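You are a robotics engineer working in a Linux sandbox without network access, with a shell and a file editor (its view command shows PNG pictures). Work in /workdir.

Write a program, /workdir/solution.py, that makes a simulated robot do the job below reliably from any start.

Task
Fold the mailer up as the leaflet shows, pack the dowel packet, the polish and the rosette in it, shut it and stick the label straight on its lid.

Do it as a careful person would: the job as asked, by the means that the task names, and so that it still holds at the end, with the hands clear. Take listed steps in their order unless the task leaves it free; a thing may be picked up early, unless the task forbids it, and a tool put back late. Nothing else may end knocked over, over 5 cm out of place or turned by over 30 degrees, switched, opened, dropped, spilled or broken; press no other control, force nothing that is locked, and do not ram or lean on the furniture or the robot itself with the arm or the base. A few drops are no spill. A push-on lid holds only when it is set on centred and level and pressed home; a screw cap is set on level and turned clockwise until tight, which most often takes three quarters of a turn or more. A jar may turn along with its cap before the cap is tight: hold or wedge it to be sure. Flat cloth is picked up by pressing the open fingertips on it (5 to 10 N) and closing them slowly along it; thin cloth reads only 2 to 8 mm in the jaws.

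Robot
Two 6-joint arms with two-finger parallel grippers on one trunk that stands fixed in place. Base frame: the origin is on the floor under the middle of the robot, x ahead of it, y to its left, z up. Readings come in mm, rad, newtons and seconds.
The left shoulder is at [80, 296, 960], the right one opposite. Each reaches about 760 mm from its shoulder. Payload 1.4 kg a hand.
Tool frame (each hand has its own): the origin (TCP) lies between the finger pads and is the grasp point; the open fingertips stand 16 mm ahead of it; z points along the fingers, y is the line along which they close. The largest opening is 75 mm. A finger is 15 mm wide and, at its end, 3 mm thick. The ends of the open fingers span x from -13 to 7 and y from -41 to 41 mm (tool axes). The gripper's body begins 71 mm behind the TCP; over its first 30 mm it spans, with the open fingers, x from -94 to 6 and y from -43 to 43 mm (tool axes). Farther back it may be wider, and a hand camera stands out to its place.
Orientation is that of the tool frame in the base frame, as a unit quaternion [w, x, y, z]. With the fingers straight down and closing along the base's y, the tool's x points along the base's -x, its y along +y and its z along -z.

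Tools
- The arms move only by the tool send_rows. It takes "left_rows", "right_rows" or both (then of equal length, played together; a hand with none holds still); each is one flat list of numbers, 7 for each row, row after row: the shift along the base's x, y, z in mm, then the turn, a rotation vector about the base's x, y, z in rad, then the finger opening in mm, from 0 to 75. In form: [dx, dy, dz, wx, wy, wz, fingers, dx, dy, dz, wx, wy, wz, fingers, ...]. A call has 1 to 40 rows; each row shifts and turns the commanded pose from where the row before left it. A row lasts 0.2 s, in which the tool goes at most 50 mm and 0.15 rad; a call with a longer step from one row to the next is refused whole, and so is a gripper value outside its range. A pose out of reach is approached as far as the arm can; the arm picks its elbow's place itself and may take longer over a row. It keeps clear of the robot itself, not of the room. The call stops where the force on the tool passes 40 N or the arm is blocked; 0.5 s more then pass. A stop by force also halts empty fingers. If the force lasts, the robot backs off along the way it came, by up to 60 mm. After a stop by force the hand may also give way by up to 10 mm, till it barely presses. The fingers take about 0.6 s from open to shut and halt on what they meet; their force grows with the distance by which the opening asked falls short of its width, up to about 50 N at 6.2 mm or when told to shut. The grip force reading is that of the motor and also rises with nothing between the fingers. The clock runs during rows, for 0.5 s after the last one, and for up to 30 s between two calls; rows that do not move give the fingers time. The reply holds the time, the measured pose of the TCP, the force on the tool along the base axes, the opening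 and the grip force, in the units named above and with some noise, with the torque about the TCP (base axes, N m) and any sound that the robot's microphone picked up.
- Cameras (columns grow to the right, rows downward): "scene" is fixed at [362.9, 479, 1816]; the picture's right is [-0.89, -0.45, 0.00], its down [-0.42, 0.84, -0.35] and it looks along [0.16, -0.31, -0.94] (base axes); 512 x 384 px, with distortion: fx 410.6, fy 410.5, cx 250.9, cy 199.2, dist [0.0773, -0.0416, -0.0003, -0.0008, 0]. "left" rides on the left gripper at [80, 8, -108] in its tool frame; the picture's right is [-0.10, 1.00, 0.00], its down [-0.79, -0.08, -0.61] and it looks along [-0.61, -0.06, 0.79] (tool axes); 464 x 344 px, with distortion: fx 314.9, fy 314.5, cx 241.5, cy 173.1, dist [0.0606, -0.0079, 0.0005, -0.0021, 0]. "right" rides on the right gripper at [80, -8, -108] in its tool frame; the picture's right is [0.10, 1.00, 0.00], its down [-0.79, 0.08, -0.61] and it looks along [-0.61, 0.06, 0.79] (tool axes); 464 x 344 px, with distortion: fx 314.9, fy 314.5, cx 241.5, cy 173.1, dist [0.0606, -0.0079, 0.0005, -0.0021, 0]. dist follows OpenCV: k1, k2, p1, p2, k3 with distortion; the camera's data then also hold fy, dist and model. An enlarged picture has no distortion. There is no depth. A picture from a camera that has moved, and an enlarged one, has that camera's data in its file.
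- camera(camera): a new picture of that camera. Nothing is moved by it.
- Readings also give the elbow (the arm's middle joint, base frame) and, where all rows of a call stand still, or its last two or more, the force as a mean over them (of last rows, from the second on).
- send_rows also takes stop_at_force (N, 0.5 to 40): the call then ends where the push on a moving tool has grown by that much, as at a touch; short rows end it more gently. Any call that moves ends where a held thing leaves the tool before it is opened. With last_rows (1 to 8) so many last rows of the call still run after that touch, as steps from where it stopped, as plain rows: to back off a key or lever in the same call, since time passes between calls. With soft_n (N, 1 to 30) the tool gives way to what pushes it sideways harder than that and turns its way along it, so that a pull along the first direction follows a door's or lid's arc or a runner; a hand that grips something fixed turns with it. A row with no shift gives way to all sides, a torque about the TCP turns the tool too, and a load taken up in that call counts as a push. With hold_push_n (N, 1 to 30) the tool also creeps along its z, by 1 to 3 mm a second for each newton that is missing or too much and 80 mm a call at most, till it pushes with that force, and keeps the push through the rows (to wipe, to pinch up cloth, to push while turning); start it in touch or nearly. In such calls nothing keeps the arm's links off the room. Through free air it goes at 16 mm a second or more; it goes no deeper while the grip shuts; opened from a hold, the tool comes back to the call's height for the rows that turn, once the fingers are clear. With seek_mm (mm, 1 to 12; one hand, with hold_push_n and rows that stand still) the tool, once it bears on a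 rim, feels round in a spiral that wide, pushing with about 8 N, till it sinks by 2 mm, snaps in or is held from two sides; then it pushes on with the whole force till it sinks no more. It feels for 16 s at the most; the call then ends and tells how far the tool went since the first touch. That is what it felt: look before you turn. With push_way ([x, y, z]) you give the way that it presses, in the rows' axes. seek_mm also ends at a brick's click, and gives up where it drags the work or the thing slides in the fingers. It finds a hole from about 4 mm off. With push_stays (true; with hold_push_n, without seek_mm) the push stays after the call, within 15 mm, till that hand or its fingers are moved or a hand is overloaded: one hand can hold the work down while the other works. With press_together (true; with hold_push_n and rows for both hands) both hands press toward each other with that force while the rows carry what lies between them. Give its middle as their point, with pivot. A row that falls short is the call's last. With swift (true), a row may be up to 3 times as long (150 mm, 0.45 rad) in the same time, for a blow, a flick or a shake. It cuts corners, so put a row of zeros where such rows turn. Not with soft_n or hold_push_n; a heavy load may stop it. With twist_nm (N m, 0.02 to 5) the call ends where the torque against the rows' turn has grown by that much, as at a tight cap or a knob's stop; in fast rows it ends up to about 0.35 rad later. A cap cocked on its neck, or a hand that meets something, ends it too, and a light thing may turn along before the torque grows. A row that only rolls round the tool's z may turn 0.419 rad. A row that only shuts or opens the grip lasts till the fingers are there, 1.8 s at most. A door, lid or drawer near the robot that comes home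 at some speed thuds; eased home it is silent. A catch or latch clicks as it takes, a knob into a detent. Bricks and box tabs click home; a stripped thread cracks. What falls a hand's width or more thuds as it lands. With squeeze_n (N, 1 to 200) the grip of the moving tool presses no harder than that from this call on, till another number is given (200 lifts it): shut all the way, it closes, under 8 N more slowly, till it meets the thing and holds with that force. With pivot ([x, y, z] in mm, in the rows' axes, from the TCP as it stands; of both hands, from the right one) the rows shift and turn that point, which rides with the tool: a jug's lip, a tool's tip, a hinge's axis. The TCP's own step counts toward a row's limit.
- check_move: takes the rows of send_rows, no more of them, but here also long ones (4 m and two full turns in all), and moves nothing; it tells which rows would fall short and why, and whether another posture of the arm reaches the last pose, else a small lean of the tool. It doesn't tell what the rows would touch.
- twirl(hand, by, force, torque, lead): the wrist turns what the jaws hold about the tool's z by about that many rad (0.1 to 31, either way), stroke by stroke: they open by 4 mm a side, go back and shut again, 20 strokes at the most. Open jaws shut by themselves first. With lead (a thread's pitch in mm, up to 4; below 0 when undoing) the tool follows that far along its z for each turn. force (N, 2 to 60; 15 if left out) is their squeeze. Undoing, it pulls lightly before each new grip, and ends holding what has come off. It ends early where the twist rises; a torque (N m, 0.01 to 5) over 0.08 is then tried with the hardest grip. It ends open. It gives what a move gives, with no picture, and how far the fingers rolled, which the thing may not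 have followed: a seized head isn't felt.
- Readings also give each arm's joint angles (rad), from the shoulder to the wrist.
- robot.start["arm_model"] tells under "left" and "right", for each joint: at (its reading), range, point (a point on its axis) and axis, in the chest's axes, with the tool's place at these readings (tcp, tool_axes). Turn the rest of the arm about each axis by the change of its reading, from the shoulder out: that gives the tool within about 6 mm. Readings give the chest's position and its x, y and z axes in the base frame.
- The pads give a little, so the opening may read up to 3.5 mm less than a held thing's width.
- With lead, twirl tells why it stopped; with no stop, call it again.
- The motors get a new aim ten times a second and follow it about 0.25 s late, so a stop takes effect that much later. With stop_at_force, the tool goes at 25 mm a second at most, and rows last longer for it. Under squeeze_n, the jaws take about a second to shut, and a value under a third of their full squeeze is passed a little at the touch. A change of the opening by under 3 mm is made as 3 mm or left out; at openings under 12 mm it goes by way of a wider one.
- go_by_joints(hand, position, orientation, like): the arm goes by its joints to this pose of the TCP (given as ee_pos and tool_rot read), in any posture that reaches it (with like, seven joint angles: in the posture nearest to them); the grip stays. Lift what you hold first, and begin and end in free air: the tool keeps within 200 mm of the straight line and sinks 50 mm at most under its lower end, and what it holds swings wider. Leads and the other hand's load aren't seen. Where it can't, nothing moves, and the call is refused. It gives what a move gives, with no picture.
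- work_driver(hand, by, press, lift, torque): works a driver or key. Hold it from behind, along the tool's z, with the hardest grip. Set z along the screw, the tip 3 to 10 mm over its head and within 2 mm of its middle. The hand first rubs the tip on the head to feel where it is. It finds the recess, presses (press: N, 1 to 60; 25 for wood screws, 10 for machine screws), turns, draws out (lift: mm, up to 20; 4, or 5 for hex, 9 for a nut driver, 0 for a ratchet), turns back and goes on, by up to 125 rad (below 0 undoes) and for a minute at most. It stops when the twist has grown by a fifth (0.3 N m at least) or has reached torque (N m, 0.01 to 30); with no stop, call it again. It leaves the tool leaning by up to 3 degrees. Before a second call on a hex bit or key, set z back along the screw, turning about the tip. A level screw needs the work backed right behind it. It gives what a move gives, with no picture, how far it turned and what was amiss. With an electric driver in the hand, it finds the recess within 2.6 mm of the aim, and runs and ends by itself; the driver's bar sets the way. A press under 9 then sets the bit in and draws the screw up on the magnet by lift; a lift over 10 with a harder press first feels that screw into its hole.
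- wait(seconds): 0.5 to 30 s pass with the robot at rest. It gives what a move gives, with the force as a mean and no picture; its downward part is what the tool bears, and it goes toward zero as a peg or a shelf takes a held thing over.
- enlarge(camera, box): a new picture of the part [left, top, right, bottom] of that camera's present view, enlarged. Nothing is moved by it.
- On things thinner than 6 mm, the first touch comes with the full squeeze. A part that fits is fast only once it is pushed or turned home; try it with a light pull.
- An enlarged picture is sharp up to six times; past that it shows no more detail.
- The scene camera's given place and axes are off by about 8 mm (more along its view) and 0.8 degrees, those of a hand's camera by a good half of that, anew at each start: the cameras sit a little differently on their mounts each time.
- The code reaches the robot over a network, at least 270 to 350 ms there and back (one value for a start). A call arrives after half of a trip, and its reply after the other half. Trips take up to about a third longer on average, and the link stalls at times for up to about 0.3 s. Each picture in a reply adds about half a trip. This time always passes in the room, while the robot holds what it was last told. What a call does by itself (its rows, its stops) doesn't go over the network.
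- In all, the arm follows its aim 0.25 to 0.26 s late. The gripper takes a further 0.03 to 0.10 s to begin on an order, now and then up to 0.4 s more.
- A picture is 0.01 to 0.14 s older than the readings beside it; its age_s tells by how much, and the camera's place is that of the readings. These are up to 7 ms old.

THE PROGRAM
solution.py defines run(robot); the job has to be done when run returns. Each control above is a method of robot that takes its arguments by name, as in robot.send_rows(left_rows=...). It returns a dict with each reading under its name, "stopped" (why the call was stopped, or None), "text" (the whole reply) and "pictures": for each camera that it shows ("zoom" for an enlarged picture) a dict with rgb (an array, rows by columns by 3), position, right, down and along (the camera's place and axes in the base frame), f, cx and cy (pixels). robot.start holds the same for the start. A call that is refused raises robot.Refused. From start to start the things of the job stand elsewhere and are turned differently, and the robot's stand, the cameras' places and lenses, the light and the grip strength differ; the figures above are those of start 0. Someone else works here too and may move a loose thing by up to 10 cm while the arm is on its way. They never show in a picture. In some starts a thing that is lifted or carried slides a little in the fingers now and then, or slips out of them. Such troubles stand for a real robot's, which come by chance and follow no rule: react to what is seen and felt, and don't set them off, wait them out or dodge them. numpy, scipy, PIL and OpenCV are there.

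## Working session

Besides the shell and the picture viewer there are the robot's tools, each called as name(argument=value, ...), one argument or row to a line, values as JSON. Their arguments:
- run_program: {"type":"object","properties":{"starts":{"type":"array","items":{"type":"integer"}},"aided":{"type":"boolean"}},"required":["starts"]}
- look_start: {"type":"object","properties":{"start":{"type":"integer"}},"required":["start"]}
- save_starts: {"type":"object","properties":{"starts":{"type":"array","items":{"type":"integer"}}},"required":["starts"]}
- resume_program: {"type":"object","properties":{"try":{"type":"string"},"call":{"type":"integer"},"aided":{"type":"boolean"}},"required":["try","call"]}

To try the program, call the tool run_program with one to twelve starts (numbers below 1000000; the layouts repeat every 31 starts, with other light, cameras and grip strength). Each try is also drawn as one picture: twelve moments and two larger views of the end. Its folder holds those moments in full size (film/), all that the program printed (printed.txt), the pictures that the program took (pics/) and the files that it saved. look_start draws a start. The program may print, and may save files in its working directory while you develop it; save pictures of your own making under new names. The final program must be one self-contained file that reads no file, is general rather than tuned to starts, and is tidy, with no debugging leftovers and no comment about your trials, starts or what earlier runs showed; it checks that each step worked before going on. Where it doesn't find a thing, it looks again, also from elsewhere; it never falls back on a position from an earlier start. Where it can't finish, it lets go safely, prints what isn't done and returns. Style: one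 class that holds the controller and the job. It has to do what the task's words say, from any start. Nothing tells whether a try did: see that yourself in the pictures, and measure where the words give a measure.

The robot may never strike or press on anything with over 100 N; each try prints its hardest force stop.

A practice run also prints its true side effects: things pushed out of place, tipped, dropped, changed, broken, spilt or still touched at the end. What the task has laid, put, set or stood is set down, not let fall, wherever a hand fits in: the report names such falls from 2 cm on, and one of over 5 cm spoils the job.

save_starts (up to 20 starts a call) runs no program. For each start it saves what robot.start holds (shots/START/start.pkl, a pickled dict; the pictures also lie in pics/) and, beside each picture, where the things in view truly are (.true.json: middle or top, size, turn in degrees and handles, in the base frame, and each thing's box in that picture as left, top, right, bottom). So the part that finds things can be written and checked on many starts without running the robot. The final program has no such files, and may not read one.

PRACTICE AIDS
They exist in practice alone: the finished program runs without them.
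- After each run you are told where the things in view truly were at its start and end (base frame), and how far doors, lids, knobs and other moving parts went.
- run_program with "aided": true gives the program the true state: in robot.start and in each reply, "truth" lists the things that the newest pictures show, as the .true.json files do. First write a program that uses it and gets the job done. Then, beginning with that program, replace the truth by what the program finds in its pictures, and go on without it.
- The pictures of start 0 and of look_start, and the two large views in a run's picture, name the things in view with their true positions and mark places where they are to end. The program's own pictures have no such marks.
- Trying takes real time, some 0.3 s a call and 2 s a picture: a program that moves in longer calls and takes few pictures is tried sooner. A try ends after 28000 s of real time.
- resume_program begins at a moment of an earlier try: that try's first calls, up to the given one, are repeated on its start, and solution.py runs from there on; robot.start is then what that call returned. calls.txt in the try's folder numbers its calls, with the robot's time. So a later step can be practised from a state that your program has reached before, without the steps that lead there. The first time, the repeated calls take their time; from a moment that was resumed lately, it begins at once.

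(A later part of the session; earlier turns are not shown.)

run_program(
  starts=[0,1,2,3,5,6,8,9,11,13,14],
  aided=true,
)

```text
start 0: the program ran to its end; ended at 455 s after 130 calls; force stops 0; side effects: none; picture: runs/091_start0/film.png
truly, at the start (base frame, mm): mailer middle [441.0, 272.0, 741.0], turned -89.0 degrees; dowel packet middle [528.0, -150.0, 750.0], turned -178.0 degrees; mailer inside top [445.0, 272.0, 743.0], turned -89.0 degrees; polish middle [403.0, -51.0, 749.0], turned 80.0 degrees; rosette middle [433.0, -177.0, 749.0], turned 154.0 degrees; label middle [571.0, 46.0, 815.0], turned -120.0 degrees; mailer front wall middle [364.0, 270.0, 741.0], turned to 0.0 degrees (shut 90.0, open 0.0); mailer right front ear middle [367.0, 158.0, 741.0], turned to -0.0 degrees (shut 90.0, open 0.0); mailer left front ear middle [363.0, 383.0, 741.0], turned to -0.0 degrees (shut 90.0, open 0.0); mailer right outer wall middle [443.0, 152.0, 741.0], turned to -0.0 degrees (shut 90.0, open 0.0); mailer right wall top middle [444.0, 122.0, 741.0], turned to 0.0 degrees (shut 90.0, open 0.0); mailer left outer wall middle [440.0, 392.0, 741.0], turned to -0.0 degrees (shut 90.0, open 0.0); mailer right inner wall middle [444.0, 93.0, 741.0], turned to 0.0 degrees (shut 90.0, open 0.0); mailer back wall middle [520.0, 273.0, 741.0], turned to -0.0 degrees (shut 90.0, open 0.0); mailer left wall top middle [439.0, 421.0, 741.0], turned to -0.0 degrees (shut 90.0, open 0.0); mailer right back ear middle [520.0, 161.0, 741.0], turned to 0.0 degrees (shut 90.0, open 0.0)
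truly, at the end (base frame, mm): mailer middle [412.0, 256.0, 742.0], turned -179.0 degrees; dowel packet middle [528.0, -150.0, 750.0], turned -178.0 degrees; mailer inside top [412.0, 252.0, 743.0], turned -179.0 degrees; polish middle [403.0, -51.0, 749.0], turned 80.0 degrees; rosette middle [433.0, -177.0, 749.0], turned 154.0 degrees; label middle [571.0, 46.0, 815.0], turned -120.0 degrees; mailer right lid wing middle [315.0, 98.0, 742.0], turned to 0.0 degrees (shut 90.0, open 0.0); mailer right back ear middle [302.0, 176.0, 741.0], turned to -0.0 degrees (shut 90.0, open 0.0); mailer lid middle [416.0, 101.0, 742.0], turned to 0.1 degrees (shut 90.0, open 0.0); mailer tuck flap middle [418.0, 28.0, 742.0], turned to 0.0 degrees (shut 90.0, open 0.0); mailer back wall middle [414.0, 177.0, 741.0], turned to 0.0 degrees (shut 90.0, open 0.0); mailer right outer wall middle [292.0, 253.0, 741.0], turned to -0.1 degrees (shut 90.0, open 0.0); mailer right wall top middle [262.0, 252.0, 741.0], turned to -0.0 degrees (shut 90.0, open 0.0); mailer right inner wall middle [233.0, 251.0, 741.0], turned to -0.0 degrees (shut 90.0, open 0.0); mailer left lid wing middle [517.0, 103.0, 742.0], turned to 0.2 degrees (shut 90.0, open 0.0); mailer right front ear middle [298.0, 329.0, 742.0], turned to 0.0 degrees (shut 90.0, open 0.0)
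truly, parts that move: mailer front wall turns from 90 (shut) to 0 (open) degrees: 0 at the start, -1.7 to 0.7 on the way, 0.7 at the end; mailer right front ear turns from 90 (shut) to 0 (open) degrees: -0 at the start, -0 to -0 on the way, 0 at the end; mailer left front ear turns from 90 (shut) to 0 (open) degrees: -0 at the start, -0 to 0.4 on the way, 0.4 at the end; mailer right outer wall turns from 90 (shut) to 0 (open) degrees: -0 at the start, -0.1 to -0 on the way, -0.1 at the end; mailer right wall top turns from 90 (shut) to 0 (open) degrees: 0 at the start, 0 to 0 on the way, -0 at the end; mailer left outer wall turns from 90 (shut) to 0 (open) degrees: -0 at the start, -0 to 0.2 on the way, 0.2 at the end; mailer right inner wall turns from 90 (shut) to 0 (open) degrees: 0 at the start, 0 to 0 on the way, -0 at the end; mailer back wall turns from 90 (shut) to 0 (open) degrees: -0 at the start, -0 to 0.3 on the way, 0 at the end

start 1: the program ran to its end; ended at 891 s after 294 calls; force stops 0; side effects: none; picture: runs/091_start1/film.png
truly, at the start (base frame, mm): mailer middle [379.0, 299.0, 741.0], turned -122.0 degrees; dowel packet middle [489.0, -181.0, 750.0], turned 116.0 degrees; mailer inside top [382.0, 297.0, 743.0], turned -122.0 degrees; polish middle [289.0, 29.0, 749.0], turned 120.0 degrees; rosette middle [411.0, 48.0, 749.0], turned 44.0 degrees; label middle [530.0, -8.0, 815.0], turned -70.0 degrees; mailer right outer wall middle [316.0, 197.0, 741.0], turned to -0.0 degrees (shut 90.0, open 0.0); mailer right wall top middle [300.0, 172.0, 741.0], turned to -0.0 degrees (shut 90.0, open 0.0); mailer right front ear middle [255.0, 244.0, 741.0], turned to -0.0 degrees (shut 90.0, open 0.0); mailer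 right inner wall middle [285.0, 147.0, 741.0], turned to 0.0 degrees (shut 90.0, open 0.0); mailer right back ear middle [385.0, 164.0, 741.0], turned to 0.0 degrees (shut 90.0, open 0.0); mailer front wall middle [313.0, 340.0, 741.0], turned to 0.0 degrees (shut 90.0, open 0.0); mailer back wall middle [445.0, 258.0, 741.0], turned to -0.0 degrees (shut 90.0, open 0.0); mailer right lid wing middle [458.0, 132.0, 741.0], turned to 0.0 degrees (shut 90.0, open 0.0); mailer lid middle [510.0, 218.0, 741.0], turned to -0.0 degrees (shut 90.0, open 0.0); mailer left outer wall middle [442.0, 401.0, 741.0], turned to -0.0 degrees (shut 90.0, open 0.0)
truly, at the end (base frame, mm): mailer middle [443.0, 206.0, 742.0], turned -1.0 degrees; dowel packet middle [489.0, -181.0, 750.0], turned 116.0 degrees; mailer inside top [443.0, 210.0, 743.0], turned -1.0 degrees; polish middle [316.0, 94.0, 749.0], turned 121.0 degrees; rosette middle [411.0, 48.0, 749.0], turned 44.0 degrees; label middle [530.0, -8.0, 815.0], turned -70.0 degrees; mailer tuck flap middle [447.0, 433.0, 742.0], turned to 0.0 degrees (shut 90.0, open 0.0); mailer left lid wing middle [344.0, 362.0, 742.0], turned to 0.4 degrees (shut 90.0, open 0.0); mailer lid middle [446.0, 360.0, 742.0], turned to 0.0 degrees (shut 90.0, open 0.0); hinge packet middle [455.0, 685.0, 749.0], turned -98.0 degrees; mailer right lid wing middle [547.0, 360.0, 742.0], turned to 0.5 degrees (shut 90.0, open 0.0); mailer left back ear middle [332.0, 284.0, 742.0], turned to 0.6 degrees (shut 90.0, open 0.0); mailer back wall middle [445.0, 284.0, 742.0], turned to -0.0 degrees (shut 90.0, open 0.0); mailer right back ear middle [557.0, 281.0, 742.0], turned to 0.5 degrees (shut 90.0, open 0.0); mailer left outer wall middle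 [323.0, 207.0, 742.0], turned to 0.0 degrees (shut 90.0, open 0.0); mailer left wall top middle [294.0, 208.0, 742.0], turned to -0.0 degrees (shut 90.0, open 0.0)
truly, parts that move: mailer right outer wall turns from 90 (shut) to 0 (open) degrees: -0 at the start, -0 to 0.6 on the way, 0.2 at the end; mailer right wall top turns from 90 (shut) to 0 (open) degrees: -0 at the start, -0 to -0 on the way, 0 at the end; mailer right front ear turns from 90 (shut) to 0 (open) degrees: -0 at the start, -0 to 0.5 on the way, 0.5 at the end; mailer right inner wall turns from 90 (shut) to 0 (open) degrees: 0 at the start, 0 to 0 on the way, -0 at the end; mailer right back ear turns from 90 (shut) to 0 (open) degrees: 0 at the start, 0 to 0.6 on the way, 0.5 at the end; mailer front wall turns from 90 (shut) to 0 (open) degrees: 0 at the start, -1.1 to 71 on the way, 37.1 at the end; mailer back wall turns from 90 (shut) to 0 (open) degrees: -0 at the start, -0.1 to 0.2 on the way, -0 at the end; mailer right lid wing turns from 90 (shut) to 0 (open) degrees: 0 at the start, 0 to 0.6 on the way, 0.5 at the end

start 2: the program ran to its end; ended at 871 s after 283 calls; force stops 0; side effects: none; picture: runs/091_start2/film.png
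truly, at the start (base frame, mm): mailer middle [449.0, 173.0, 741.0], turned 31.0 degrees; dowel packet middle [486.0, -127.0, 750.0], turned 36.0 degrees; mailer inside top [447.0, 177.0, 743.0], turned 31.0 degrees; polish middle [577.0, -267.0, 749.0], turned -97.0 degrees; rosette middle [497.0, -211.0, 749.0], turned 157.0 degrees; label middle [596.0, -130.0, 815.0], turned -75.0 degrees; mailer left wall top middle [321.0, 96.0, 741.0], turned to -0.0 degrees (shut 90.0, open 0.0); mailer left back ear middle [314.0, 181.0, 741.0], turned to 0.0 degrees (shut 90.0, open 0.0); mailer left outer wall middle [347.0, 111.0, 741.0], turned to -0.0 degrees (shut 90.0, open 0.0); mailer left inner wall middle [296.0, 81.0, 741.0], turned to -0.0 degrees (shut 90.0, open 0.0); mailer left front ear middle [393.0, 50.0, 741.0], turned to -0.0 degrees (shut 90.0, open 0.0); mailer left lid wing middle [282.0, 254.0, 741.0], turned to 0.0 degrees (shut 90.0, open 0.0); mailer back wall middle [409.0, 240.0, 741.0], turned to -0.0 degrees (shut 90.0, open 0.0); mailer lid middle [369.0, 305.0, 741.0], turned to -0.0 degrees (shut 90.0, open 0.0); mailer front wall middle [490.0, 107.0, 741.0], turned to 0.0 degrees (shut 90.0, open 0.0); mailer tuck flap middle [331.0, 368.0, 741.0], turned to -0.0 degrees (shut 90.0, open 0.0)
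truly, at the end (base frame, mm): mailer middle [503.0, 88.0, 742.0], turned -7.0 degrees; dowel packet middle [486.0, -127.0, 750.0], turned 36.0 degrees; mailer inside top [503.0, 92.0, 743.0], turned -7.0 degrees; polish middle [577.0, -267.0, 749.0], turned -97.0 degrees; rosette middle [497.0, -211.0, 749.0], turned 157.0 degrees; label middle [596.0, -130.0, 815.0], turned -75.0 degrees; mailer tuck flap middle [522.0, 240.0, 860.0], turned to 0.3 degrees (shut 90.0, open 0.0); mailer lid middle [518.0, 211.0, 793.0], turned to 61.1 degrees (shut 90.0, open 0.0); mailer left lid wing middle [418.0, 225.0, 793.0], turned to -0.9 degrees (shut 90.0, open 0.0); mailer right lid wing middle [618.0, 199.0, 793.0], turned to -1.0 degrees (shut 90.0, open 0.0); mailer back wall middle [512.0, 166.0, 744.0], turned to 5.7 degrees (shut 90.0, open 0.0); mailer left back ear middle [401.0, 178.0, 744.0], turned to 1.1 degrees (shut 90.0, open 0.0); mailer right back ear middle [624.0, 150.0, 744.0], turned to 0.1 degrees (shut 90.0, open 0.0); hinge packet middle [505.0, 535.0, 749.0], turned -98.0 degrees; mailer left outer wall middle [384.0, 103.0, 742.0], turned to 0.0 degrees (shut 90.0, open 0.0); mailer left wall top middle [354.0, 107.0, 742.0], turned to -0.3 degrees (shut 90.0, open 0.0)
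truly, parts that move: mailer left wall top turns from 90 (shut) to 0 (open) degrees: -0 at the start, -0.4 to 2.8 on the way, -0.3 at the end; mailer left back ear turns from 90 (shut) to 0 (open) degrees: 0 at the start, 0 to 1.2 on the way, 1.1 at the end; mailer left outer wall turns from 90 (shut) to 0 (open) degrees: -0 at the start, -0.1 to 5.2 on the way, 0 at the end; mailer left inner wall turns from 90 (shut) to 0 (open) degrees: -0 at the start, -0 to 1.1 on the way, 0.3 at the end; mailer left front ear turns from 90 (shut) to 0 (open) degrees: -0 at the start, -0 to 1 on the way, 1 at the end; mailer left lid wing turns from 90 (shut) to 0 (open) degrees: 0 at the start, -0.9 to 0.5 on the way, -0.9 at the end; mailer back wall turns from 90 (shut) to 0 (open) degrees: -0 at the start, -0 to 35 on the way, 5.7 at the end; mailer lid turns from 90 (shut) to 0 (open) degrees: -0 at the start, -0 to 137.6 on the way, 61.1 at the end

start 3: the program ran to its end; ended at 873 s after 265 calls; force stops 0; side effects: none; picture: runs/091_start3/film.png
truly, at the start (base frame, mm): mailer middle [510.0, 268.0, 741.0], turned -115.0 degrees; dowel packet middle [416.0, -77.0, 750.0], turned 24.0 degrees; mailer inside top [514.0, 266.0, 743.0], turned -115.0 degrees; polish middle [312.0, -64.0, 749.0], turned 60.0 degrees; rosette middle [365.0, -210.0, 749.0], turned 78.0 degrees; label middle [520.0, 20.0, 815.0], turned -115.0 degrees; mailer right front ear middle [393.0, 199.0, 741.0], turned to -0.0 degrees (shut 90.0, open 0.0); mailer right wall top middle [446.0, 132.0, 741.0], turned to -0.0 degrees (shut 90.0, open 0.0); mailer right outer wall middle [459.0, 159.0, 741.0], turned to -0.0 degrees (shut 90.0, open 0.0); mailer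 right inner wall middle [434.0, 106.0, 741.0], turned to 0.0 degrees (shut 90.0, open 0.0); mailer front wall middle [440.0, 301.0, 741.0], turned to 0.0 degrees (shut 90.0, open 0.0); mailer right back ear middle [531.0, 134.0, 741.0], turned to 0.0 degrees (shut 90.0, open 0.0); mailer back wall middle [581.0, 235.0, 741.0], turned to -0.0 degrees (shut 90.0, open 0.0); mailer left front ear middle [489.0, 402.0, 741.0], turned to -0.0 degrees (shut 90.0, open 0.0); label feeder middle [559.0, 2.0, 777.0], turned -115.0 degrees; mailer right lid wing middle [607.0, 110.0, 741.0], turned to 0.0 degrees (shut 90.0, open 0.0)
truly, at the end (base frame, mm): mailer middle [437.0, 230.0, 742.0], turned 4.0 degrees; dowel packet middle [416.0, -77.0, 750.0], turned 24.0 degrees; mailer inside top [437.0, 234.0, 743.0], turned 4.0 degrees; polish middle [312.0, -64.0, 749.0], turned 60.0 degrees; rosette middle [365.0, -210.0, 749.0], turned 78.0 degrees; label middle [520.0, 20.0, 815.0], turned -115.0 degrees; mailer tuck flap middle [421.0, 457.0, 741.0], turned to -0.0 degrees (shut 90.0, open 0.0); mailer left lid wing middle [325.0, 378.0, 742.0], turned to 1.3 degrees (shut 90.0, open 0.0); mailer lid middle [426.0, 384.0, 742.0], turned to 0.0 degrees (shut 90.0, open 0.0); glide packet middle [500.0, 590.0, 750.0], turned -86.0 degrees; mailer left back ear middle [319.0, 299.0, 742.0], turned to 1.2 degrees (shut 90.0, open 0.0); mailer back wall middle [431.0, 308.0, 742.0], turned to -0.0 degrees (shut 90.0, open 0.0); mailer right lid wing middle [527.0, 392.0, 742.0], turned to 0.0 degrees (shut 90.0, open 0.0); hinge packet middle [455.0, 685.0, 749.0], turned -98.0 degrees; mailer right back ear middle [543.0, 315.0, 742.0], turned to 0.1 degrees (shut 90.0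, open 0.0); mailer left outer wall middle [317.0, 222.0, 742.0], turned to 0.8 degrees (shut 90.0, open 0.0)
truly, parts that move: mailer right front ear turns from 90 (shut) to 0 (open) degrees: -0 at the start, -0 to 0.1 on the way, 0.1 at the end; mailer right wall top turns from 90 (shut) to 0 (open) degrees: -0 at the start, -0.1 to -0 on the way, -0 at the end; mailer right outer wall turns from 90 (shut) to 0 (open) degrees: -0 at the start, -0 to 0.1 on the way, 0.1 at the end; mailer right inner wall turns from 90 (shut) to 0 (open) degrees: 0 at the start, 0 to 0 on the way, -0 at the end; mailer front wall turns from 90 (shut) to 0 (open) degrees: 0 at the start, -0.2 to 1.1 on the way, 0 at the end; mailer right back ear turns from 90 (shut) to 0 (open) degrees: 0 at the start, 0 to 0.1 on the way, 0.1 at the end; mailer back wall turns from 90 (shut) to 0 (open) degrees: -0 at the start, -0.1 to 0.1 on the way, -0 at the end; mailer left front ear turns from 90 (shut) to 0 (open) degrees: -0 at the start, -0 to 1.1 on the way, 1.1 at the end

start 5: the program ran to its end; ended at 304 s after 96 calls; force stops 0; side effects: none; picture: runs/091_start5/film.png
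truly, at the start (base frame, mm): mailer middle [376.0, 270.0, 741.0], turned 148.0 degrees; dowel packet middle [448.0, -356.0, 750.0], turned -155.0 degrees; mailer inside top [374.0, 267.0, 743.0], turned 148.0 degrees; polish middle [374.0, -182.0, 749.0], turned -64.0 degrees; rosette middle [472.0, -220.0, 749.0], turned -156.0 degrees; label middle [546.0, -169.0, 815.0], turned -84.0 degrees; mailer lid middle [295.0, 139.0, 741.0], turned to -0.0 degrees (shut 90.0, open 0.0); mailer tuck flap middle [257.0, 77.0, 741.0], turned to -0.0 degrees (shut 90.0, open 0.0); mailer left lid wing middle [380.0, 85.0, 741.0], turned to 0.0 degrees (shut 90.0, open 0.0); mailer back wall middle [335.0, 204.0, 741.0], turned to -0.0 degrees (shut 90.0, open 0.0); mailer left back ear middle [431.0, 146.0, 741.0], turned to 0.0 degrees (shut 90.0, open 0.0); mailer right lid wing middle [208.0, 191.0, 741.0], turned to 0.0 degrees (shut 90.0, open 0.0); mailer right back ear middle [240.0, 264.0, 741.0], turned to 0.0 degrees (shut 90.0, open 0.0); mailer left outer wall middle [478.0, 207.0, 741.0], turned to -0.0 degrees (shut 90.0, open 0.0); mailer left wall top middle [504.0, 191.0, 741.0], turned to -0.0 degrees (shut 90.0, open 0.0); mailer right outer wall middle [274.0, 333.0, 741.0], turned to -0.0 degrees (shut 90.0, open 0.0)
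truly, at the end (base frame, mm): mailer middle [375.0, 267.0, 742.0], turned 148.0 degrees; dowel packet middle [448.0, -356.0, 750.0], turned -155.0 degrees; mailer inside top [372.0, 264.0, 743.0], turned 148.0 degrees; polish middle [374.0, -182.0, 749.0], turned -64.0 degrees; rosette middle [472.0, -220.0, 749.0], turned -156.0 degrees; label middle [546.0, -169.0, 815.0], turned -84.0 degrees; mailer right inner wall middle [223.0, 362.0, 742.0], turned to -0.0 degrees (shut 90.0, open 0.0); mailer right front ear middle [320.0, 391.0, 742.0], turned to 0.0 degrees (shut 90.0, open 0.0); mailer right wall top middle [247.0, 346.0, 742.0], turned to -0.0 degrees (shut 90.0, open 0.0); mailer right outer wall middle [273.0, 331.0, 742.0], turned to 0.0 degrees (shut 90.0, open 0.0); hinge packet middle [455.0, 535.0, 749.0], turned -98.0 degrees; mailer right back ear middle [239.0, 261.0, 742.0], turned to 0.0 degrees (shut 90.0, open 0.0); mailer front wall middle [416.0, 333.0, 742.0], turned to 0.0 degrees (shut 90.0, open 0.0); glide packet middle [500.0, 440.0, 750.0], turned -86.0 degrees; mailer right lid wing middle [207.0, 189.0, 742.0], turned to -0.0 degrees (shut 90.0, open 0.0); mailer back wall middle [333.0, 201.0, 741.0], turned to -0.0 degrees (shut 90.0, open 0.0)
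truly, parts that move: mailer lid turns from 90 (shut) to 0 (open) degrees: -0 at the start, -0 to -0 on the way, 0 at the end; mailer tuck flap turns from 90 (shut) to 0 (open) degrees: -0 at the start, -0 to -0 on the way, -0 at the end; mailer left lid wing turns from 90 (shut) to 0 (open) degrees: 0 at the start, 0 to 0 on the way, 0 at the end; mailer back wall turns from 90 (shut) to 0 (open) degrees: -0 at the start, -0 to -0 on the way, -0 at the end; mailer left back ear turns from 90 (shut) to 0 (open) degrees: 0 at the start, 0 to 0 on the way, 0 at the end; mailer right lid wing turns from 90 (shut) to 0 (open) degrees: 0 at the start, 0 to 0 on the way, -0 at the end; mailer right back ear turns from 90 (shut) to 0 (open) degrees: 0 at the start, 0 to 0 on the way, 0 at the end; mailer left outer wall turns from 90 (shut) to 0 (open) degrees: -0 at the start, -0 to -0 on the way, 0 at the end

start 6: the program ran to its end; ended at 542 s after 172 calls; force stops 0; side effects: none; picture: runs/091_start6/film.png
truly, at the start (base frame, mm): mailer middle [479.0, 314.0, 741.0], turned -74.0 degrees; dowel packet middle [600.0, -232.0, 750.0], turned 17.0 degrees; mailer inside top [483.0, 315.0, 743.0], turned -74.0 degrees; polish middle [555.0, -124.0, 749.0], turned -49.0 degrees; rosette middle [458.0, -257.0, 749.0], turned -39.0 degrees; label middle [646.0, -66.0, 815.0], turned -76.0 degrees; mailer right front ear middle [438.0, 185.0, 741.0], turned to -0.0 degrees (shut 90.0, open 0.0); mailer front wall middle [405.0, 292.0, 741.0], turned to 0.0 degrees (shut 90.0, open 0.0); mailer right outer wall middle [513.0, 199.0, 741.0], turned to -0.0 degrees (shut 90.0, open 0.0); mailer right wall top middle [522.0, 170.0, 741.0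], turned to -0.0 degrees (shut 90.0, open 0.0); mailer right inner wall middle [530.0, 143.0, 741.0], turned to 0.0 degrees (shut 90.0, open 0.0); mailer left front ear middle [374.0, 400.0, 741.0], turned to -0.0 degrees (shut 90.0, open 0.0); mailer right back ear middle [585.0, 228.0, 741.0], turned to 0.0 degrees (shut 90.0, open 0.0); mailer back wall middle [554.0, 336.0, 741.0], turned to -0.0 degrees (shut 90.0, open 0.0); mailer left outer wall middle [445.0, 429.0, 741.0], turned to -0.0 degrees (shut 90.0, open 0.0); mailer left wall top middle [437.0, 458.0, 741.0], turned to -0.0 degrees (shut 90.0, open 0.0)
truly, at the end (base frame, mm): mailer middle [513.0, 157.0, 742.0], turned -1.0 degrees; dowel packet middle [600.0, -232.0, 750.0], turned 17.0 degrees; mailer inside top [513.0, 161.0, 743.0], turned -1.0 degrees; polish middle [555.0, -124.0, 749.0], turned -49.0 degrees; rosette middle [458.0, -257.0, 749.0], turned -39.0 degrees; label middle [646.0, -66.0, 815.0], turned -76.0 degrees; mailer left lid wing middle [414.0, 313.0, 742.0], turned to 0.1 degrees (shut 90.0, open 0.0); mailer tuck flap middle [515.0, 384.0, 742.0], turned to -0.0 degrees (shut 90.0, open 0.0); hinge packet middle [555.0, 635.0, 749.0], turned -98.0 degrees
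truly, parts that move: mailer right front ear turns from 90 (shut) to 0 (open) degrees: -0 at the start, -0 to -0 on the way, 0 at the end; mailer front wall turns from 90 (shut) to 0 (open) degrees: 0 at the start, -0.1 to 5.1 on the way, 0.5 at the end; mailer right outer wall turns from 90 (shut) to 0 (open) degrees: -0 at the start, -0 to 0.1 on the way, 0.1 at the end; mailer right wall top turns from 90 (shut) to 0 (open) degrees: -0 at the start, -0 to -0 on the way, 0 at the end; mailer right inner wall turns from 90 (shut) to 0 (open) degrees: 0 at the start, 0 to 0 on the way, -0 at the end; mailer left front ear turns from 90 (shut) to 0 (open) degrees: -0 at the start, -0 to -0 on the way, 0 at the end; mailer right back ear turns from 90 (shut) to 0 (open) degrees: 0 at the start, 0 to 0 on the way, 0 at the end; mailer back wall turns from 90 (shut) to 0 (open) degrees: -0 at the start, -0 to 0.3 on the way, -0 at the end

start 8: the program ran to its end; ended at 290 s after 93 calls; force stops 0; side effects: none; picture: runs/091_start8/film.png
truly, at the start (base frame, mm): mailer middle [457.0, 168.0, 741.0], turned -176.0 degrees; dowel packet middle [451.0, -295.0, 750.0], turned 147.0 degrees; mailer inside top [457.0, 164.0, 743.0], turned -176.0 degrees; polish middle [580.0, -364.0, 749.0], turned 58.0 degrees; rosette middle [368.0, -238.0, 749.0], turned 17.0 degrees; label middle [565.0, -171.0, 815.0], turned -86.0 degrees; mailer right back ear middle [350.0, 84.0, 741.0], turned to 0.0 degrees (shut 90.0, open 0.0); mailer right wall top middle [307.0, 157.0, 741.0], turned to -0.0 degrees (shut 90.0, open 0.0); mailer right outer wall middle [337.0, 160.0, 741.0], turned to -0.0 degrees (shut 90.0, open 0.0); mailer right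 inner wall middle [278.0, 155.0, 741.0], turned to -0.0 degrees (shut 90.0, open 0.0); mailer right lid wing middle [367.0, 6.0, 741.0], turned to 0.0 degrees (shut 90.0, open 0.0); mailer back wall middle [462.0, 90.0, 741.0], turned to -0.0 degrees (shut 90.0, open 0.0); mailer right front ear middle [339.0, 237.0, 741.0], turned to -0.0 degrees (shut 90.0, open 0.0); mailer lid middle [468.0, 14.0, 741.0], turned to -0.0 degrees (shut 90.0, open 0.0); mailer front wall middle [451.0, 246.0, 741.0], turned to 0.0 degrees (shut 90.0, open 0.0); mailer tuck flap middle [473.0, -58.0, 741.0], turned to -0.0 degrees (shut 90.0, open 0.0)
truly, at the end (base frame, mm): mailer middle [457.0, 169.0, 742.0], turned -176.0 degrees; dowel packet middle [451.0, -295.0, 750.0], turned 147.0 degrees; mailer inside top [457.0, 165.0, 743.0], turned -176.0 degrees; polish middle [580.0, -364.0, 749.0], turned 58.0 degrees; rosette middle [368.0, -238.0, 749.0], turned 17.0 degrees; label middle [565.0, -171.0, 815.0], turned -86.0 degrees; hinge packet middle [505.0, 535.0, 749.0], turned -98.0 degrees; mailer right front ear middle [340.0, 237.0, 742.0], turned to 0.0 degrees (shut 90.0, open 0.0); glide packet middle [550.0, 440.0, 750.0], turned -86.0 degrees
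truly, parts that move: mailer right back ear turns from 90 (shut) to 0 (open) degrees: 0 at the start, 0 to 0 on the way, 0 at the end; mailer right wall top turns from 90 (shut) to 0 (open) degrees: -0 at the start, -0 to -0 on the way, -0 at the end; mailer right outer wall turns from 90 (shut) to 0 (open) degrees: -0 at the start, -0 to -0 on the way, 0 at the end; mailer right inner wall turns from 90 (shut) to 0 (open) degrees: -0 at the start, -0 to -0 on the way, -0 at the end; mailer right lid wing turns from 90 (shut) to 0 (open) degrees: 0 at the start, 0 to 0 on the way, 0 at the end; mailer back wall turns from 90 (shut) to 0 (open) degrees: -0 at the start, -0 to -0 on the way, -0 at the end; mailer right front ear turns from 90 (shut) to 0 (open) degrees: -0 at the start, -0 to -0 on the way, 0 at the end; mailer lid turns from 90 (shut) to 0 (open) degrees: -0 at the start, -0 to -0 on the way, 0 at the end

start 9: the program ran to its end; ended at 409 s after 123 calls; force stops 0; side effects: none; picture: runs/091_start9/film.png
truly, at the start (base frame, mm): mailer middle [497.0, 270.0, 741.0], turned -110.0 degrees; dowel packet middle [436.0, -54.0, 750.0], turned -161.0 degrees; mailer inside top [501.0, 268.0, 743.0], turned -110.0 degrees; polish middle [465.0, -309.0, 749.0], turned -31.0 degrees; rosette middle [579.0, -40.0, 749.0], turned -16.0 degrees; label middle [675.0, -72.0, 815.0], turned -120.0 degrees; mailer right front ear middle [387.0, 190.0, 741.0], turned to -0.0 degrees (shut 90.0, open 0.0); mailer right inner wall middle [437.0, 101.0, 741.0], turned to 0.0 degrees (shut 90.0, open 0.0); mailer right wall top middle [447.0, 129.0, 741.0], turned to -0.0 degrees (shut 90.0, open 0.0); mailer right outer wall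 middle [457.0, 157.0, 741.0], turned to -0.0 degrees (shut 90.0, open 0.0); mailer front wall middle [424.0, 296.0, 741.0], turned to 0.0 degrees (shut 90.0, open 0.0); mailer right back ear middle [532.0, 138.0, 741.0], turned to 0.0 degrees (shut 90.0, open 0.0); mailer back wall middle [571.0, 243.0, 741.0], turned to -0.0 degrees (shut 90.0, open 0.0); mailer left front ear middle [463.0, 401.0, 741.0], turned to -0.0 degrees (shut 90.0, open 0.0); mailer right lid wing middle [609.0, 122.0, 741.0], turned to 0.0 degrees (shut 90.0, open 0.0); mailer left outer wall middle [538.0, 383.0, 741.0], turned to -0.0 degrees (shut 90.0, open 0.0)
truly, at the end (base frame, mm): mailer middle [437.0, 207.0, 742.0], turned 149.0 degrees; dowel packet middle [436.0, -54.0, 750.0], turned -161.0 degrees; mailer inside top [434.0, 204.0, 743.0], turned 149.0 degrees; polish middle [465.0, -309.0, 749.0], turned -31.0 degrees; rosette middle [579.0, -40.0, 749.0], turned -16.0 degrees; label middle [675.0, -72.0, 815.0], turned -120.0 degrees; mailer right inner wall middle [284.0, 301.0, 742.0], turned to -0.0 degrees (shut 90.0, open 0.0); mailer right wall top middle [309.0, 286.0, 742.0], turned to -0.0 degrees (shut 90.0, open 0.0); mailer right front ear middle [381.0, 331.0, 742.0], turned to 1.3 degrees (shut 90.0, open 0.0); mailer right outer wall middle [334.0, 270.0, 742.0], turned to 0.6 degrees (shut 90.0, open 0.0); mailer right back ear middle [301.0, 201.0, 742.0], turned to 0.5 degrees (shut 90.0, open 0.0); hinge packet middle [555.0, 585.0, 749.0], turned -98.0 degrees
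truly, parts that move: mailer right front ear turns from 90 (shut) to 0 (open) degrees: -0 at the start, -0 to 1.4 on the way, 1.3 at the end; mailer right inner wall turns from 90 (shut) to 0 (open) degrees: 0 at the start, 0 to 0 on the way, -0 at the end; mailer right wall top turns from 90 (shut) to 0 (open) degrees: -0 at the start, -0 to -0 on the way, -0 at the end; mailer right outer wall turns from 90 (shut) to 0 (open) degrees: -0 at the start, -0 to 0.8 on the way, 0.6 at the end; mailer front wall turns from 90 (shut) to 0 (open) degrees: 0 at the start, -1.2 to 0.4 on the way, 0.4 at the end; mailer right back ear turns from 90 (shut) to 0 (open) degrees: 0 at the start, 0 to 0.5 on the way, 0.5 at the end; mailer back wall turns from 90 (shut) to 0 (open) degrees: -0 at the start, -0.1 to 0.2 on the way, -0 at the end; mailer left front ear turns from 90 (shut) to 0 (open) degrees: -0 at the start, -0 to 0.2 on the way, 0.2 at the end

start 11: the program ran to its end; ended at 1306 s after 399 calls; force stops 1, the hardest at 40 N; side effects: sp mailer is still touched; picture: runs/091_start11/film.png
truly, at the start (base frame, mm): mailer middle [466.0, 89.0, 741.0], turned -127.0 degrees; dowel packet middle [456.0, -343.0, 750.0], turned -110.0 degrees; mailer inside top [469.0, 87.0, 743.0], turned -127.0 degrees; polish middle [267.0, -242.0, 749.0], turned -14.0 degrees; rosette middle [278.0, -345.0, 749.0], turned 148.0 degrees; label middle [375.0, -181.0, 815.0], turned -98.0 degrees; label feeder middle [417.0, -187.0, 777.0], turned -98.0 degrees; mailer right front ear middle [338.0, 44.0, 741.0], turned to -0.0 degrees (shut 90.0, open 0.0); mailer right wall top middle [377.0, -31.0, 741.0], turned to -0.0 degrees (shut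 90.0, open 0.0); mailer right inner wall middle [359.0, -55.0, 741.0], turned to 0.0 degrees (shut 90.0, open 0.0); mailer right outer wall middle [394.0, -7.0, 741.0], turned to -0.0 degrees (shut 90.0, open 0.0); mailer front wall middle [403.0, 135.0, 741.0], turned to 0.0 degrees (shut 90.0, open 0.0); mailer right back ear middle [461.0, -47.0, 741.0], turned to 0.0 degrees (shut 90.0, open 0.0); mailer back wall middle [529.0, 42.0, 741.0], turned to -0.0 degrees (shut 90.0, open 0.0); mailer right lid wing middle [530.0, -85.0, 741.0], turned to 0.0 degrees (shut 90.0, open 0.0); mailer left front ear middle [471.0, 225.0, 741.0], turned to -0.0 degrees (shut 90.0, open 0.0)
truly, at the end (base frame, mm): mailer middle [335.0, 194.0, 741.0], turned 84.0 degrees; dowel packet middle [456.0, -343.0, 750.0], turned -110.0 degrees; mailer inside top [331.0, 195.0, 743.0], turned 84.0 degrees; polish middle [267.0, -242.0, 749.0], turned -14.0 degrees; rosette middle [278.0, -345.0, 749.0], turned 148.0 degrees; label middle [375.0, -181.0, 815.0], turned -98.0 degrees; mailer back wall middle [273.0, 200.0, 766.0], turned to 65.8 degrees (shut 90.0, open 0.0); mailer right outer wall middle [347.0, 314.0, 742.0], turned to 0.2 degrees (shut 90.0, open 0.0); mailer front wall middle [395.0, 189.0, 766.0], turned to 70.3 degrees (shut 90.0, open 0.0); mailer right back ear middle [282.0, 312.0, 763.0], turned to -6.0 degrees (shut 90.0, open 0.0); mailer right front ear middle [407.0, 300.0, 765.0], turned to -2.4 degrees (shut 90.0, open 0.0); mailer right wall top middle [350.0, 344.0, 742.0], turned to 0.2 degrees (shut 90.0, open 0.0); mailer lid middle [255.0, 202.0, 839.0], turned to 15.2 degrees (shut 90.0, open 0.0); mailer right lid wing middle [264.0, 303.0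, 840.0], turned to 0.6 degrees (shut 90.0, open 0.0); mailer right inner wall middle [352.0, 372.0, 742.0], turned to 0.0 degrees (shut 90.0, open 0.0); mailer left back ear middle [285.0, 106.0, 773.0], turned to 82.2 degrees (shut 90.0, open 0.0)
truly, parts that move: mailer right front ear turns from 90 (shut) to 0 (open) degrees: -0 at the start, -15.3 to 1.4 on the way, -2.4 at the end; mailer right wall top turns from 90 (shut) to 0 (open) degrees: -0 at the start, -0 to 0.2 on the way, 0.2 at the end; mailer right inner wall turns from 90 (shut) to 0 (open) degrees: 0 at the start, 0 to 0.1 on the way, 0 at the end; mailer right outer wall turns from 90 (shut) to 0 (open) degrees: -0 at the start, -0 to 0.9 on the way, 0.2 at the end; mailer front wall turns from 90 (shut) to 0 (open) degrees: 0 at the start, -0.1 to 143.8 on the way, 70.3 at the end; mailer right back ear turns from 90 (shut) to 0 (open) degrees: 0 at the start, -6 to 1 on the way, -6 at the end; mailer back wall turns from 90 (shut) to 0 (open) degrees: -0 at the start, -0.2 to 145.3 on the way, 65.8 at the end; mailer right lid wing turns from 90 (shut) to 0 (open) degrees: 0 at the start, 0 to 0.7 on the way, 0.6 at the end

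start 13: the program ran to its end; ended at 629 s after 192 calls; force stops 0; side effects: none; picture: runs/091_start13/film.png
truly, at the start (base frame, mm): mailer middle [466.0, 158.0, 741.0], turned -70.0 degrees; dowel packet middle [433.0, -241.0, 750.0], turned -160.0 degrees; mailer inside top [470.0, 159.0, 743.0], turned -70.0 degrees; polish middle [593.0, -209.0, 749.0], turned 19.0 degrees; rosette middle [488.0, -105.0, 749.0], turned 6.0 degrees; label middle [689.0, 54.0, 815.0], turned -92.0 degrees; mailer left inner wall middle [405.0, 326.0, 741.0], turned to -0.0 degrees (shut 90.0, open 0.0); mailer left wall top middle [415.0, 299.0, 741.0], turned to -0.0 degrees (shut 90.0, open 0.0); mailer left front ear middle [356.0, 237.0, 741.0], turned to -0.0 degrees (shut 90.0, open 0.0); mailer left outer wall middle [425.0, 271.0, 741.0], turned to -0.0 degrees (shut 90.0, open 0.0); mailer left back ear middle [500.0, 289.0, 741.0], turned to 0.0 degrees (shut 90.0, open 0.0); hinge packet middle [555.0, 635.0, 749.0], turned -98.0 degrees; glide packet middle [600.0, 540.0, 750.0], turned -86.0 degrees; mailer left lid wing middle [578.0, 305.0, 741.0], turned to 0.0 degrees (shut 90.0, open 0.0); mailer front wall middle [393.0, 131.0, 741.0], turned to 0.0 degrees (shut 90.0, open 0.0)
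truly, at the end (base frame, mm): mailer middle [463.0, 192.0, 741.0], turned 31.0 degrees; dowel packet middle [433.0, -241.0, 750.0], turned -160.0 degrees; mailer inside top [461.0, 195.0, 743.0], turned 31.0 degrees; polish middle [593.0, -209.0, 749.0], turned 19.0 degrees; rosette middle [488.0, -105.0, 749.0], turned 6.0 degrees; label middle [689.0, 54.0, 815.0], turned -92.0 degrees; mailer tuck flap middle [346.0, 387.0, 742.0], turned to -0.0 degrees (shut 90.0, open 0.0); mailer left lid wing middle [296.0, 273.0, 742.0], turned to 0.4 degrees (shut 90.0, open 0.0); mailer lid middle [383.0, 324.0, 742.0], turned to 0.0 degrees (shut 90.0, open 0.0); mailer left back ear middle [327.0, 200.0, 742.0], turned to 0.3 degrees (shut 90.0, open 0.0); mailer right lid wing middle [469.0, 377.0, 742.0], turned to 0.0 degrees (shut 90.0, open 0.0); mailer back wall middle [422.0, 259.0, 741.0], turned to -0.0 degrees (shut 90.0, open 0.0); mailer right back ear middle [519.0, 315.0, 742.0], turned to 0.0 degrees (shut 90.0, open 0.0); mailer left outer wall middle [360.0, 130.0, 742.0], turned to 0.3 degrees (shut 90.0, open 0.0); mailer left wall top middle [334.0, 115.0, 742.0], turned to -0.0 degrees (shut 90.0, open 0.0); mailer left inner wall middle [309.0, 100.0, 742.0], turned to -0.0 degrees (shut 90.0, open 0.0)
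truly, parts that move: mailer left inner wall turns from 90 (shut) to 0 (open) degrees: -0 at the start, -0 to -0 on the way, -0 at the end; mailer left wall top turns from 90 (shut) to 0 (open) degrees: -0 at the start, -0 to -0 on the way, -0 at the end; mailer left front ear turns from 90 (shut) to 0 (open) degrees: -0 at the start, -0 to 1 on the way, 0.9 at the end; mailer left outer wall turns from 90 (shut) to 0 (open) degrees: -0 at the start, -0 to 0.4 on the way, 0.3 at the end; mailer left back ear turns from 90 (shut) to 0 (open) degrees: 0 at the start, 0 to 0.3 on the way, 0.3 at the end; mailer left lid wing turns from 90 (shut) to 0 (open) degrees: 0 at the start, 0 to 0.4 on the way, 0.4 at the end; mailer front wall turns from 90 (shut) to 0 (open) degrees: 0 at the start, -1 to 89 on the way, 47.9 at the end; mailer right front ear turns from 90 (shut) to 0 (open) degrees: -0 at the start, -0 to -0 on the way, 0 at the end

start 14: the program ran to its end; ended at 1297 s after 470 calls; force stops 0; side effects: none; picture: runs/091_start14/film.png
truly, at the start (base frame, mm): mailer middle [464.0, 343.0, 741.0], turned -102.0 degrees; dowel packet middle [465.0, -183.0, 750.0], turned 74.0 degrees; mailer inside top [468.0, 342.0, 743.0], turned -102.0 degrees; polish middle [407.0, 65.0, 749.0], turned 117.0 degrees; rosette middle [558.0, 75.0, 749.0], turned 116.0 degrees; label middle [643.0, 60.0, 815.0], turned -67.0 degrees; mailer right front ear middle [366.0, 249.0, 741.0], turned to -0.0 degrees (shut 90.0, open 0.0); mailer front wall middle [388.0, 359.0, 741.0], turned to 0.0 degrees (shut 90.0, open 0.0); mailer right outer wall middle [440.0, 225.0, 741.0], turned to -0.0 degrees (shut 90.0, open 0.0); mailer right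 wall top middle [434.0, 196.0, 741.0], turned to -0.0 degrees (shut 90.0, open 0.0); mailer right inner wall middle [428.0, 168.0, 741.0], turned to 0.0 degrees (shut 90.0, open 0.0); mailer right back ear middle [516.0, 217.0, 741.0], turned to 0.0 degrees (shut 90.0, open 0.0); mailer left front ear middle [412.0, 468.0, 741.0], turned to -0.0 degrees (shut 90.0, open 0.0); mailer back wall middle [541.0, 327.0, 741.0], turned to -0.0 degrees (shut 90.0, open 0.0); mailer left outer wall middle [489.0, 460.0, 741.0], turned to -0.0 degrees (shut 90.0, open 0.0); mailer left wall top middle [495.0, 490.0, 741.0], turned to -0.0 degrees (shut 90.0, open 0.0)
truly, at the end (base frame, mm): mailer middle [509.0, 243.0, 741.0], turned 20.0 degrees; dowel packet middle [465.0, -183.0, 750.0], turned 74.0 degrees; mailer inside top [507.0, 247.0, 743.0], turned 20.0 degrees; polish middle [407.0, 65.0, 749.0], turned 117.0 degrees; rosette middle [558.0, 75.0, 749.0], turned 116.0 degrees; label middle [643.0, 59.0, 815.0], turned -67.0 degrees; mailer left lid wing middle [361.0, 356.0, 742.0], turned to 1.2 degrees (shut 90.0, open 0.0); mailer tuck flap middle [433.0, 457.0, 742.0], turned to -0.0 degrees (shut 90.0, open 0.0); mailer lid middle [457.0, 389.0, 742.0], turned to 0.0 degrees (shut 90.0, open 0.0); mailer left back ear middle [377.0, 278.0, 742.0], turned to 1.2 degrees (shut 90.0, open 0.0); mailer back wall middle [482.0, 317.0, 741.0], turned to -0.0 degrees (shut 90.0, open 0.0)
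truly, parts that move: mailer right front ear turns from 90 (shut) to 0 (open) degrees: -0 at the start, -0 to 0.8 on the way, 0.7 at the end; mailer front wall turns from 90 (shut) to 0 (open) degrees: 0 at the start, -0.4 to 1.3 on the way, 0.1 at the end; mailer right outer wall turns from 90 (shut) to 0 (open) degrees: -0 at the start, -0 to 0.9 on the way, 0.1 at the end; mailer right wall top turns from 90 (shut) to 0 (open) degrees: -0 at the start, -0 to -0 on the way, 0 at the end; mailer right inner wall turns from 90 (shut) to 0 (open) degrees: 0 at the start, 0 to 0 on the way, -0 at the end; mailer right back ear turns from 90 (shut) to 0 (open) degrees: 0 at the start, 0 to 1 on the way, 1 at the end; mailer left front ear turns from 90 (shut) to 0 (open) degrees: -0 at the start, -0 to 1.1 on the way, 1.1 at the end; mailer back wall turns from 90 (shut) to 0 (open) degrees: -0 at the start, -0.1 to 0.5 on the way, -0 at the end
```

```bash
cd /workdir/runs; tail -n +1 /tmp/mon.txt | awk 'NR%6==0' | cut -c1-90; for i in 0 5 8 9 6 13; do echo "== $i"; grep -E "MARK|FAILURE|Error|Failure|fold |STOPPED" 091_start$i/log.txt | cut -c1-130 | tail -9; done
```

```text
22:45:03 2024 1959 6.27 16 227 15 196 15 204 15 15 196 204 15 204 15 192 15 15 170 197 16 
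22:51:04 2156 1828 1.43 16 270 15 161 15 221 16 15 221 234 15 254 15 220 15 15 236 220 16 
22:57:04 1516 2467 1.79 16 249 15 191 16 15 225 225 15 254 16 15 222 221 
23:03:04 1060 2923 1.37 16 278 15 218 16 15 198 208 
23:09:04 765 3219 1.50 16 248 15 237 16 
23:15:04 804 3180 1.25 16 309 15 237 
== 0
[103] fold lift the front wall 4.9
[109] STOPPED stopped in row 11 (right hand): the arm was blocked; the commanded pose is now the measured one
[110] FAILURE the right hand cannot hold the mailer down ['fold_once', 'carry_out', 'take_hold']
[115] fold lift the front wall 8.4
[123] STOPPED stopped in row 10 (right hand): the arm was blocked (hand on something outside); the commanded pose is now the measu
[124] FAILURE the right hand cannot hold the mailer down ['fold_once', 'carry_out', 'take_hold']
[130] fold lift the front wall 5.0
    if s.tries[name]>getattr(s,'most',9): raise TimeoutError('tries '+name)
TimeoutError: tries lift the front wall
== 5
[77] fold lift the front wall -4.6
[83] STOPPED stopped in row 12 (right hand): the arm was blocked; the commanded pose is now the measured one
[84] FAILURE the right hand cannot hold the mailer down ['fold_once', 'carry_out', 'take_hold']
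[87] fold lift the front wall -8.1
[92] STOPPED stopped in row 11 (right hand): the arm was blocked; the commanded pose is now the measured one
[93] FAILURE the right hand cannot hold the mailer down ['fold_once', 'carry_out', 'take_hold']
[96] fold lift the front wall -10.9
    if s.tries[name]>getattr(s,'most',9): raise TimeoutError('tries '+name)
TimeoutError: tries lift the front wall
== 8
[74] fold lift the front wall 9.8
[79] STOPPED stopped in row 9 (right hand): the arm was blocked; the commanded pose is now the measured one
[80] FAILURE the right hand cannot hold the mailer down ['fold_once', 'carry_out', 'take_hold']
[83] fold lift the front wall 8.8
[89] STOPPED stopped in row 10 (right hand): the arm was blocked; the commanded pose is now the measured one
[90] FAILURE the right hand cannot hold the mailer down ['fold_once', 'carry_out', 'take_hold']
[93] fold lift the front wall 10.9
    if s.tries[name]>getattr(s,'most',9): raise TimeoutError('tries '+name)
TimeoutError: tries lift the front wall
== 9
[105] fold lift the front wall 10.3
[110] STOPPED stopped in row 10 (right hand): the arm was blocked; the commanded pose is now the measured one
[111] FAILURE the right hand cannot hold the mailer down ['fold_once', 'carry_out', 'take_hold']
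[114] fold lift the front wall 10.5
[119] STOPPED stopped in row 10 (right hand): the arm was blocked; the commanded pose is now the measured one
[120] FAILURE the right hand cannot hold the mailer down ['fold_once', 'carry_out', 'take_hold']
[123] fold lift the front wall 10.5
    if s.tries[name]>getattr(s,'most',9): raise TimeoutError('tries '+name)
TimeoutError: tries lift the front wall
== 6
[153] fold lift the front wall -4.9
[159] STOPPED stopped in row 10 (right hand): the arm was blocked; the commanded pose is now the measured one
[160] FAILURE the right hand cannot hold the mailer down ['fold_once', 'carry_out', 'take_hold']
[163] fold lift the front wall -3.6
[168] STOPPED stopped in row 9 (right hand): the arm was blocked; the commanded pose is now the measured one
[169] FAILURE the right hand cannot hold the mailer down ['fold_once', 'carry_out', 'take_hold']
[172] fold lift the front wall -1.2
    if s.tries[name]>getattr(s,'most',9): raise TimeoutError('tries '+name)
TimeoutError: tries lift the front wall
== 13
[169] fold lift the lid 12.1
[174] STOPPED stopped in row 11 (right hand): the arm was blocked (hand on something outside); the commanded pose is now the measu
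[175] FAILURE the right hand cannot hold the mailer down ['fold_once', 'carry_out', 'take_hold']
[180] fold lift the lid 14.2
[186] STOPPED stopped in row 10 (right hand): the arm was blocked (hand on something outside); the commanded pose is now the measu
[187] FAILURE the right hand cannot hold the mailer down ['fold_once', 'carry_out', 'take_hold']
[192] fold lift the lid 15.2
    if s.tries[name]>getattr(s,'most',9): raise TimeoutError('tries '+name)
TimeoutError: tries lift the lid
```

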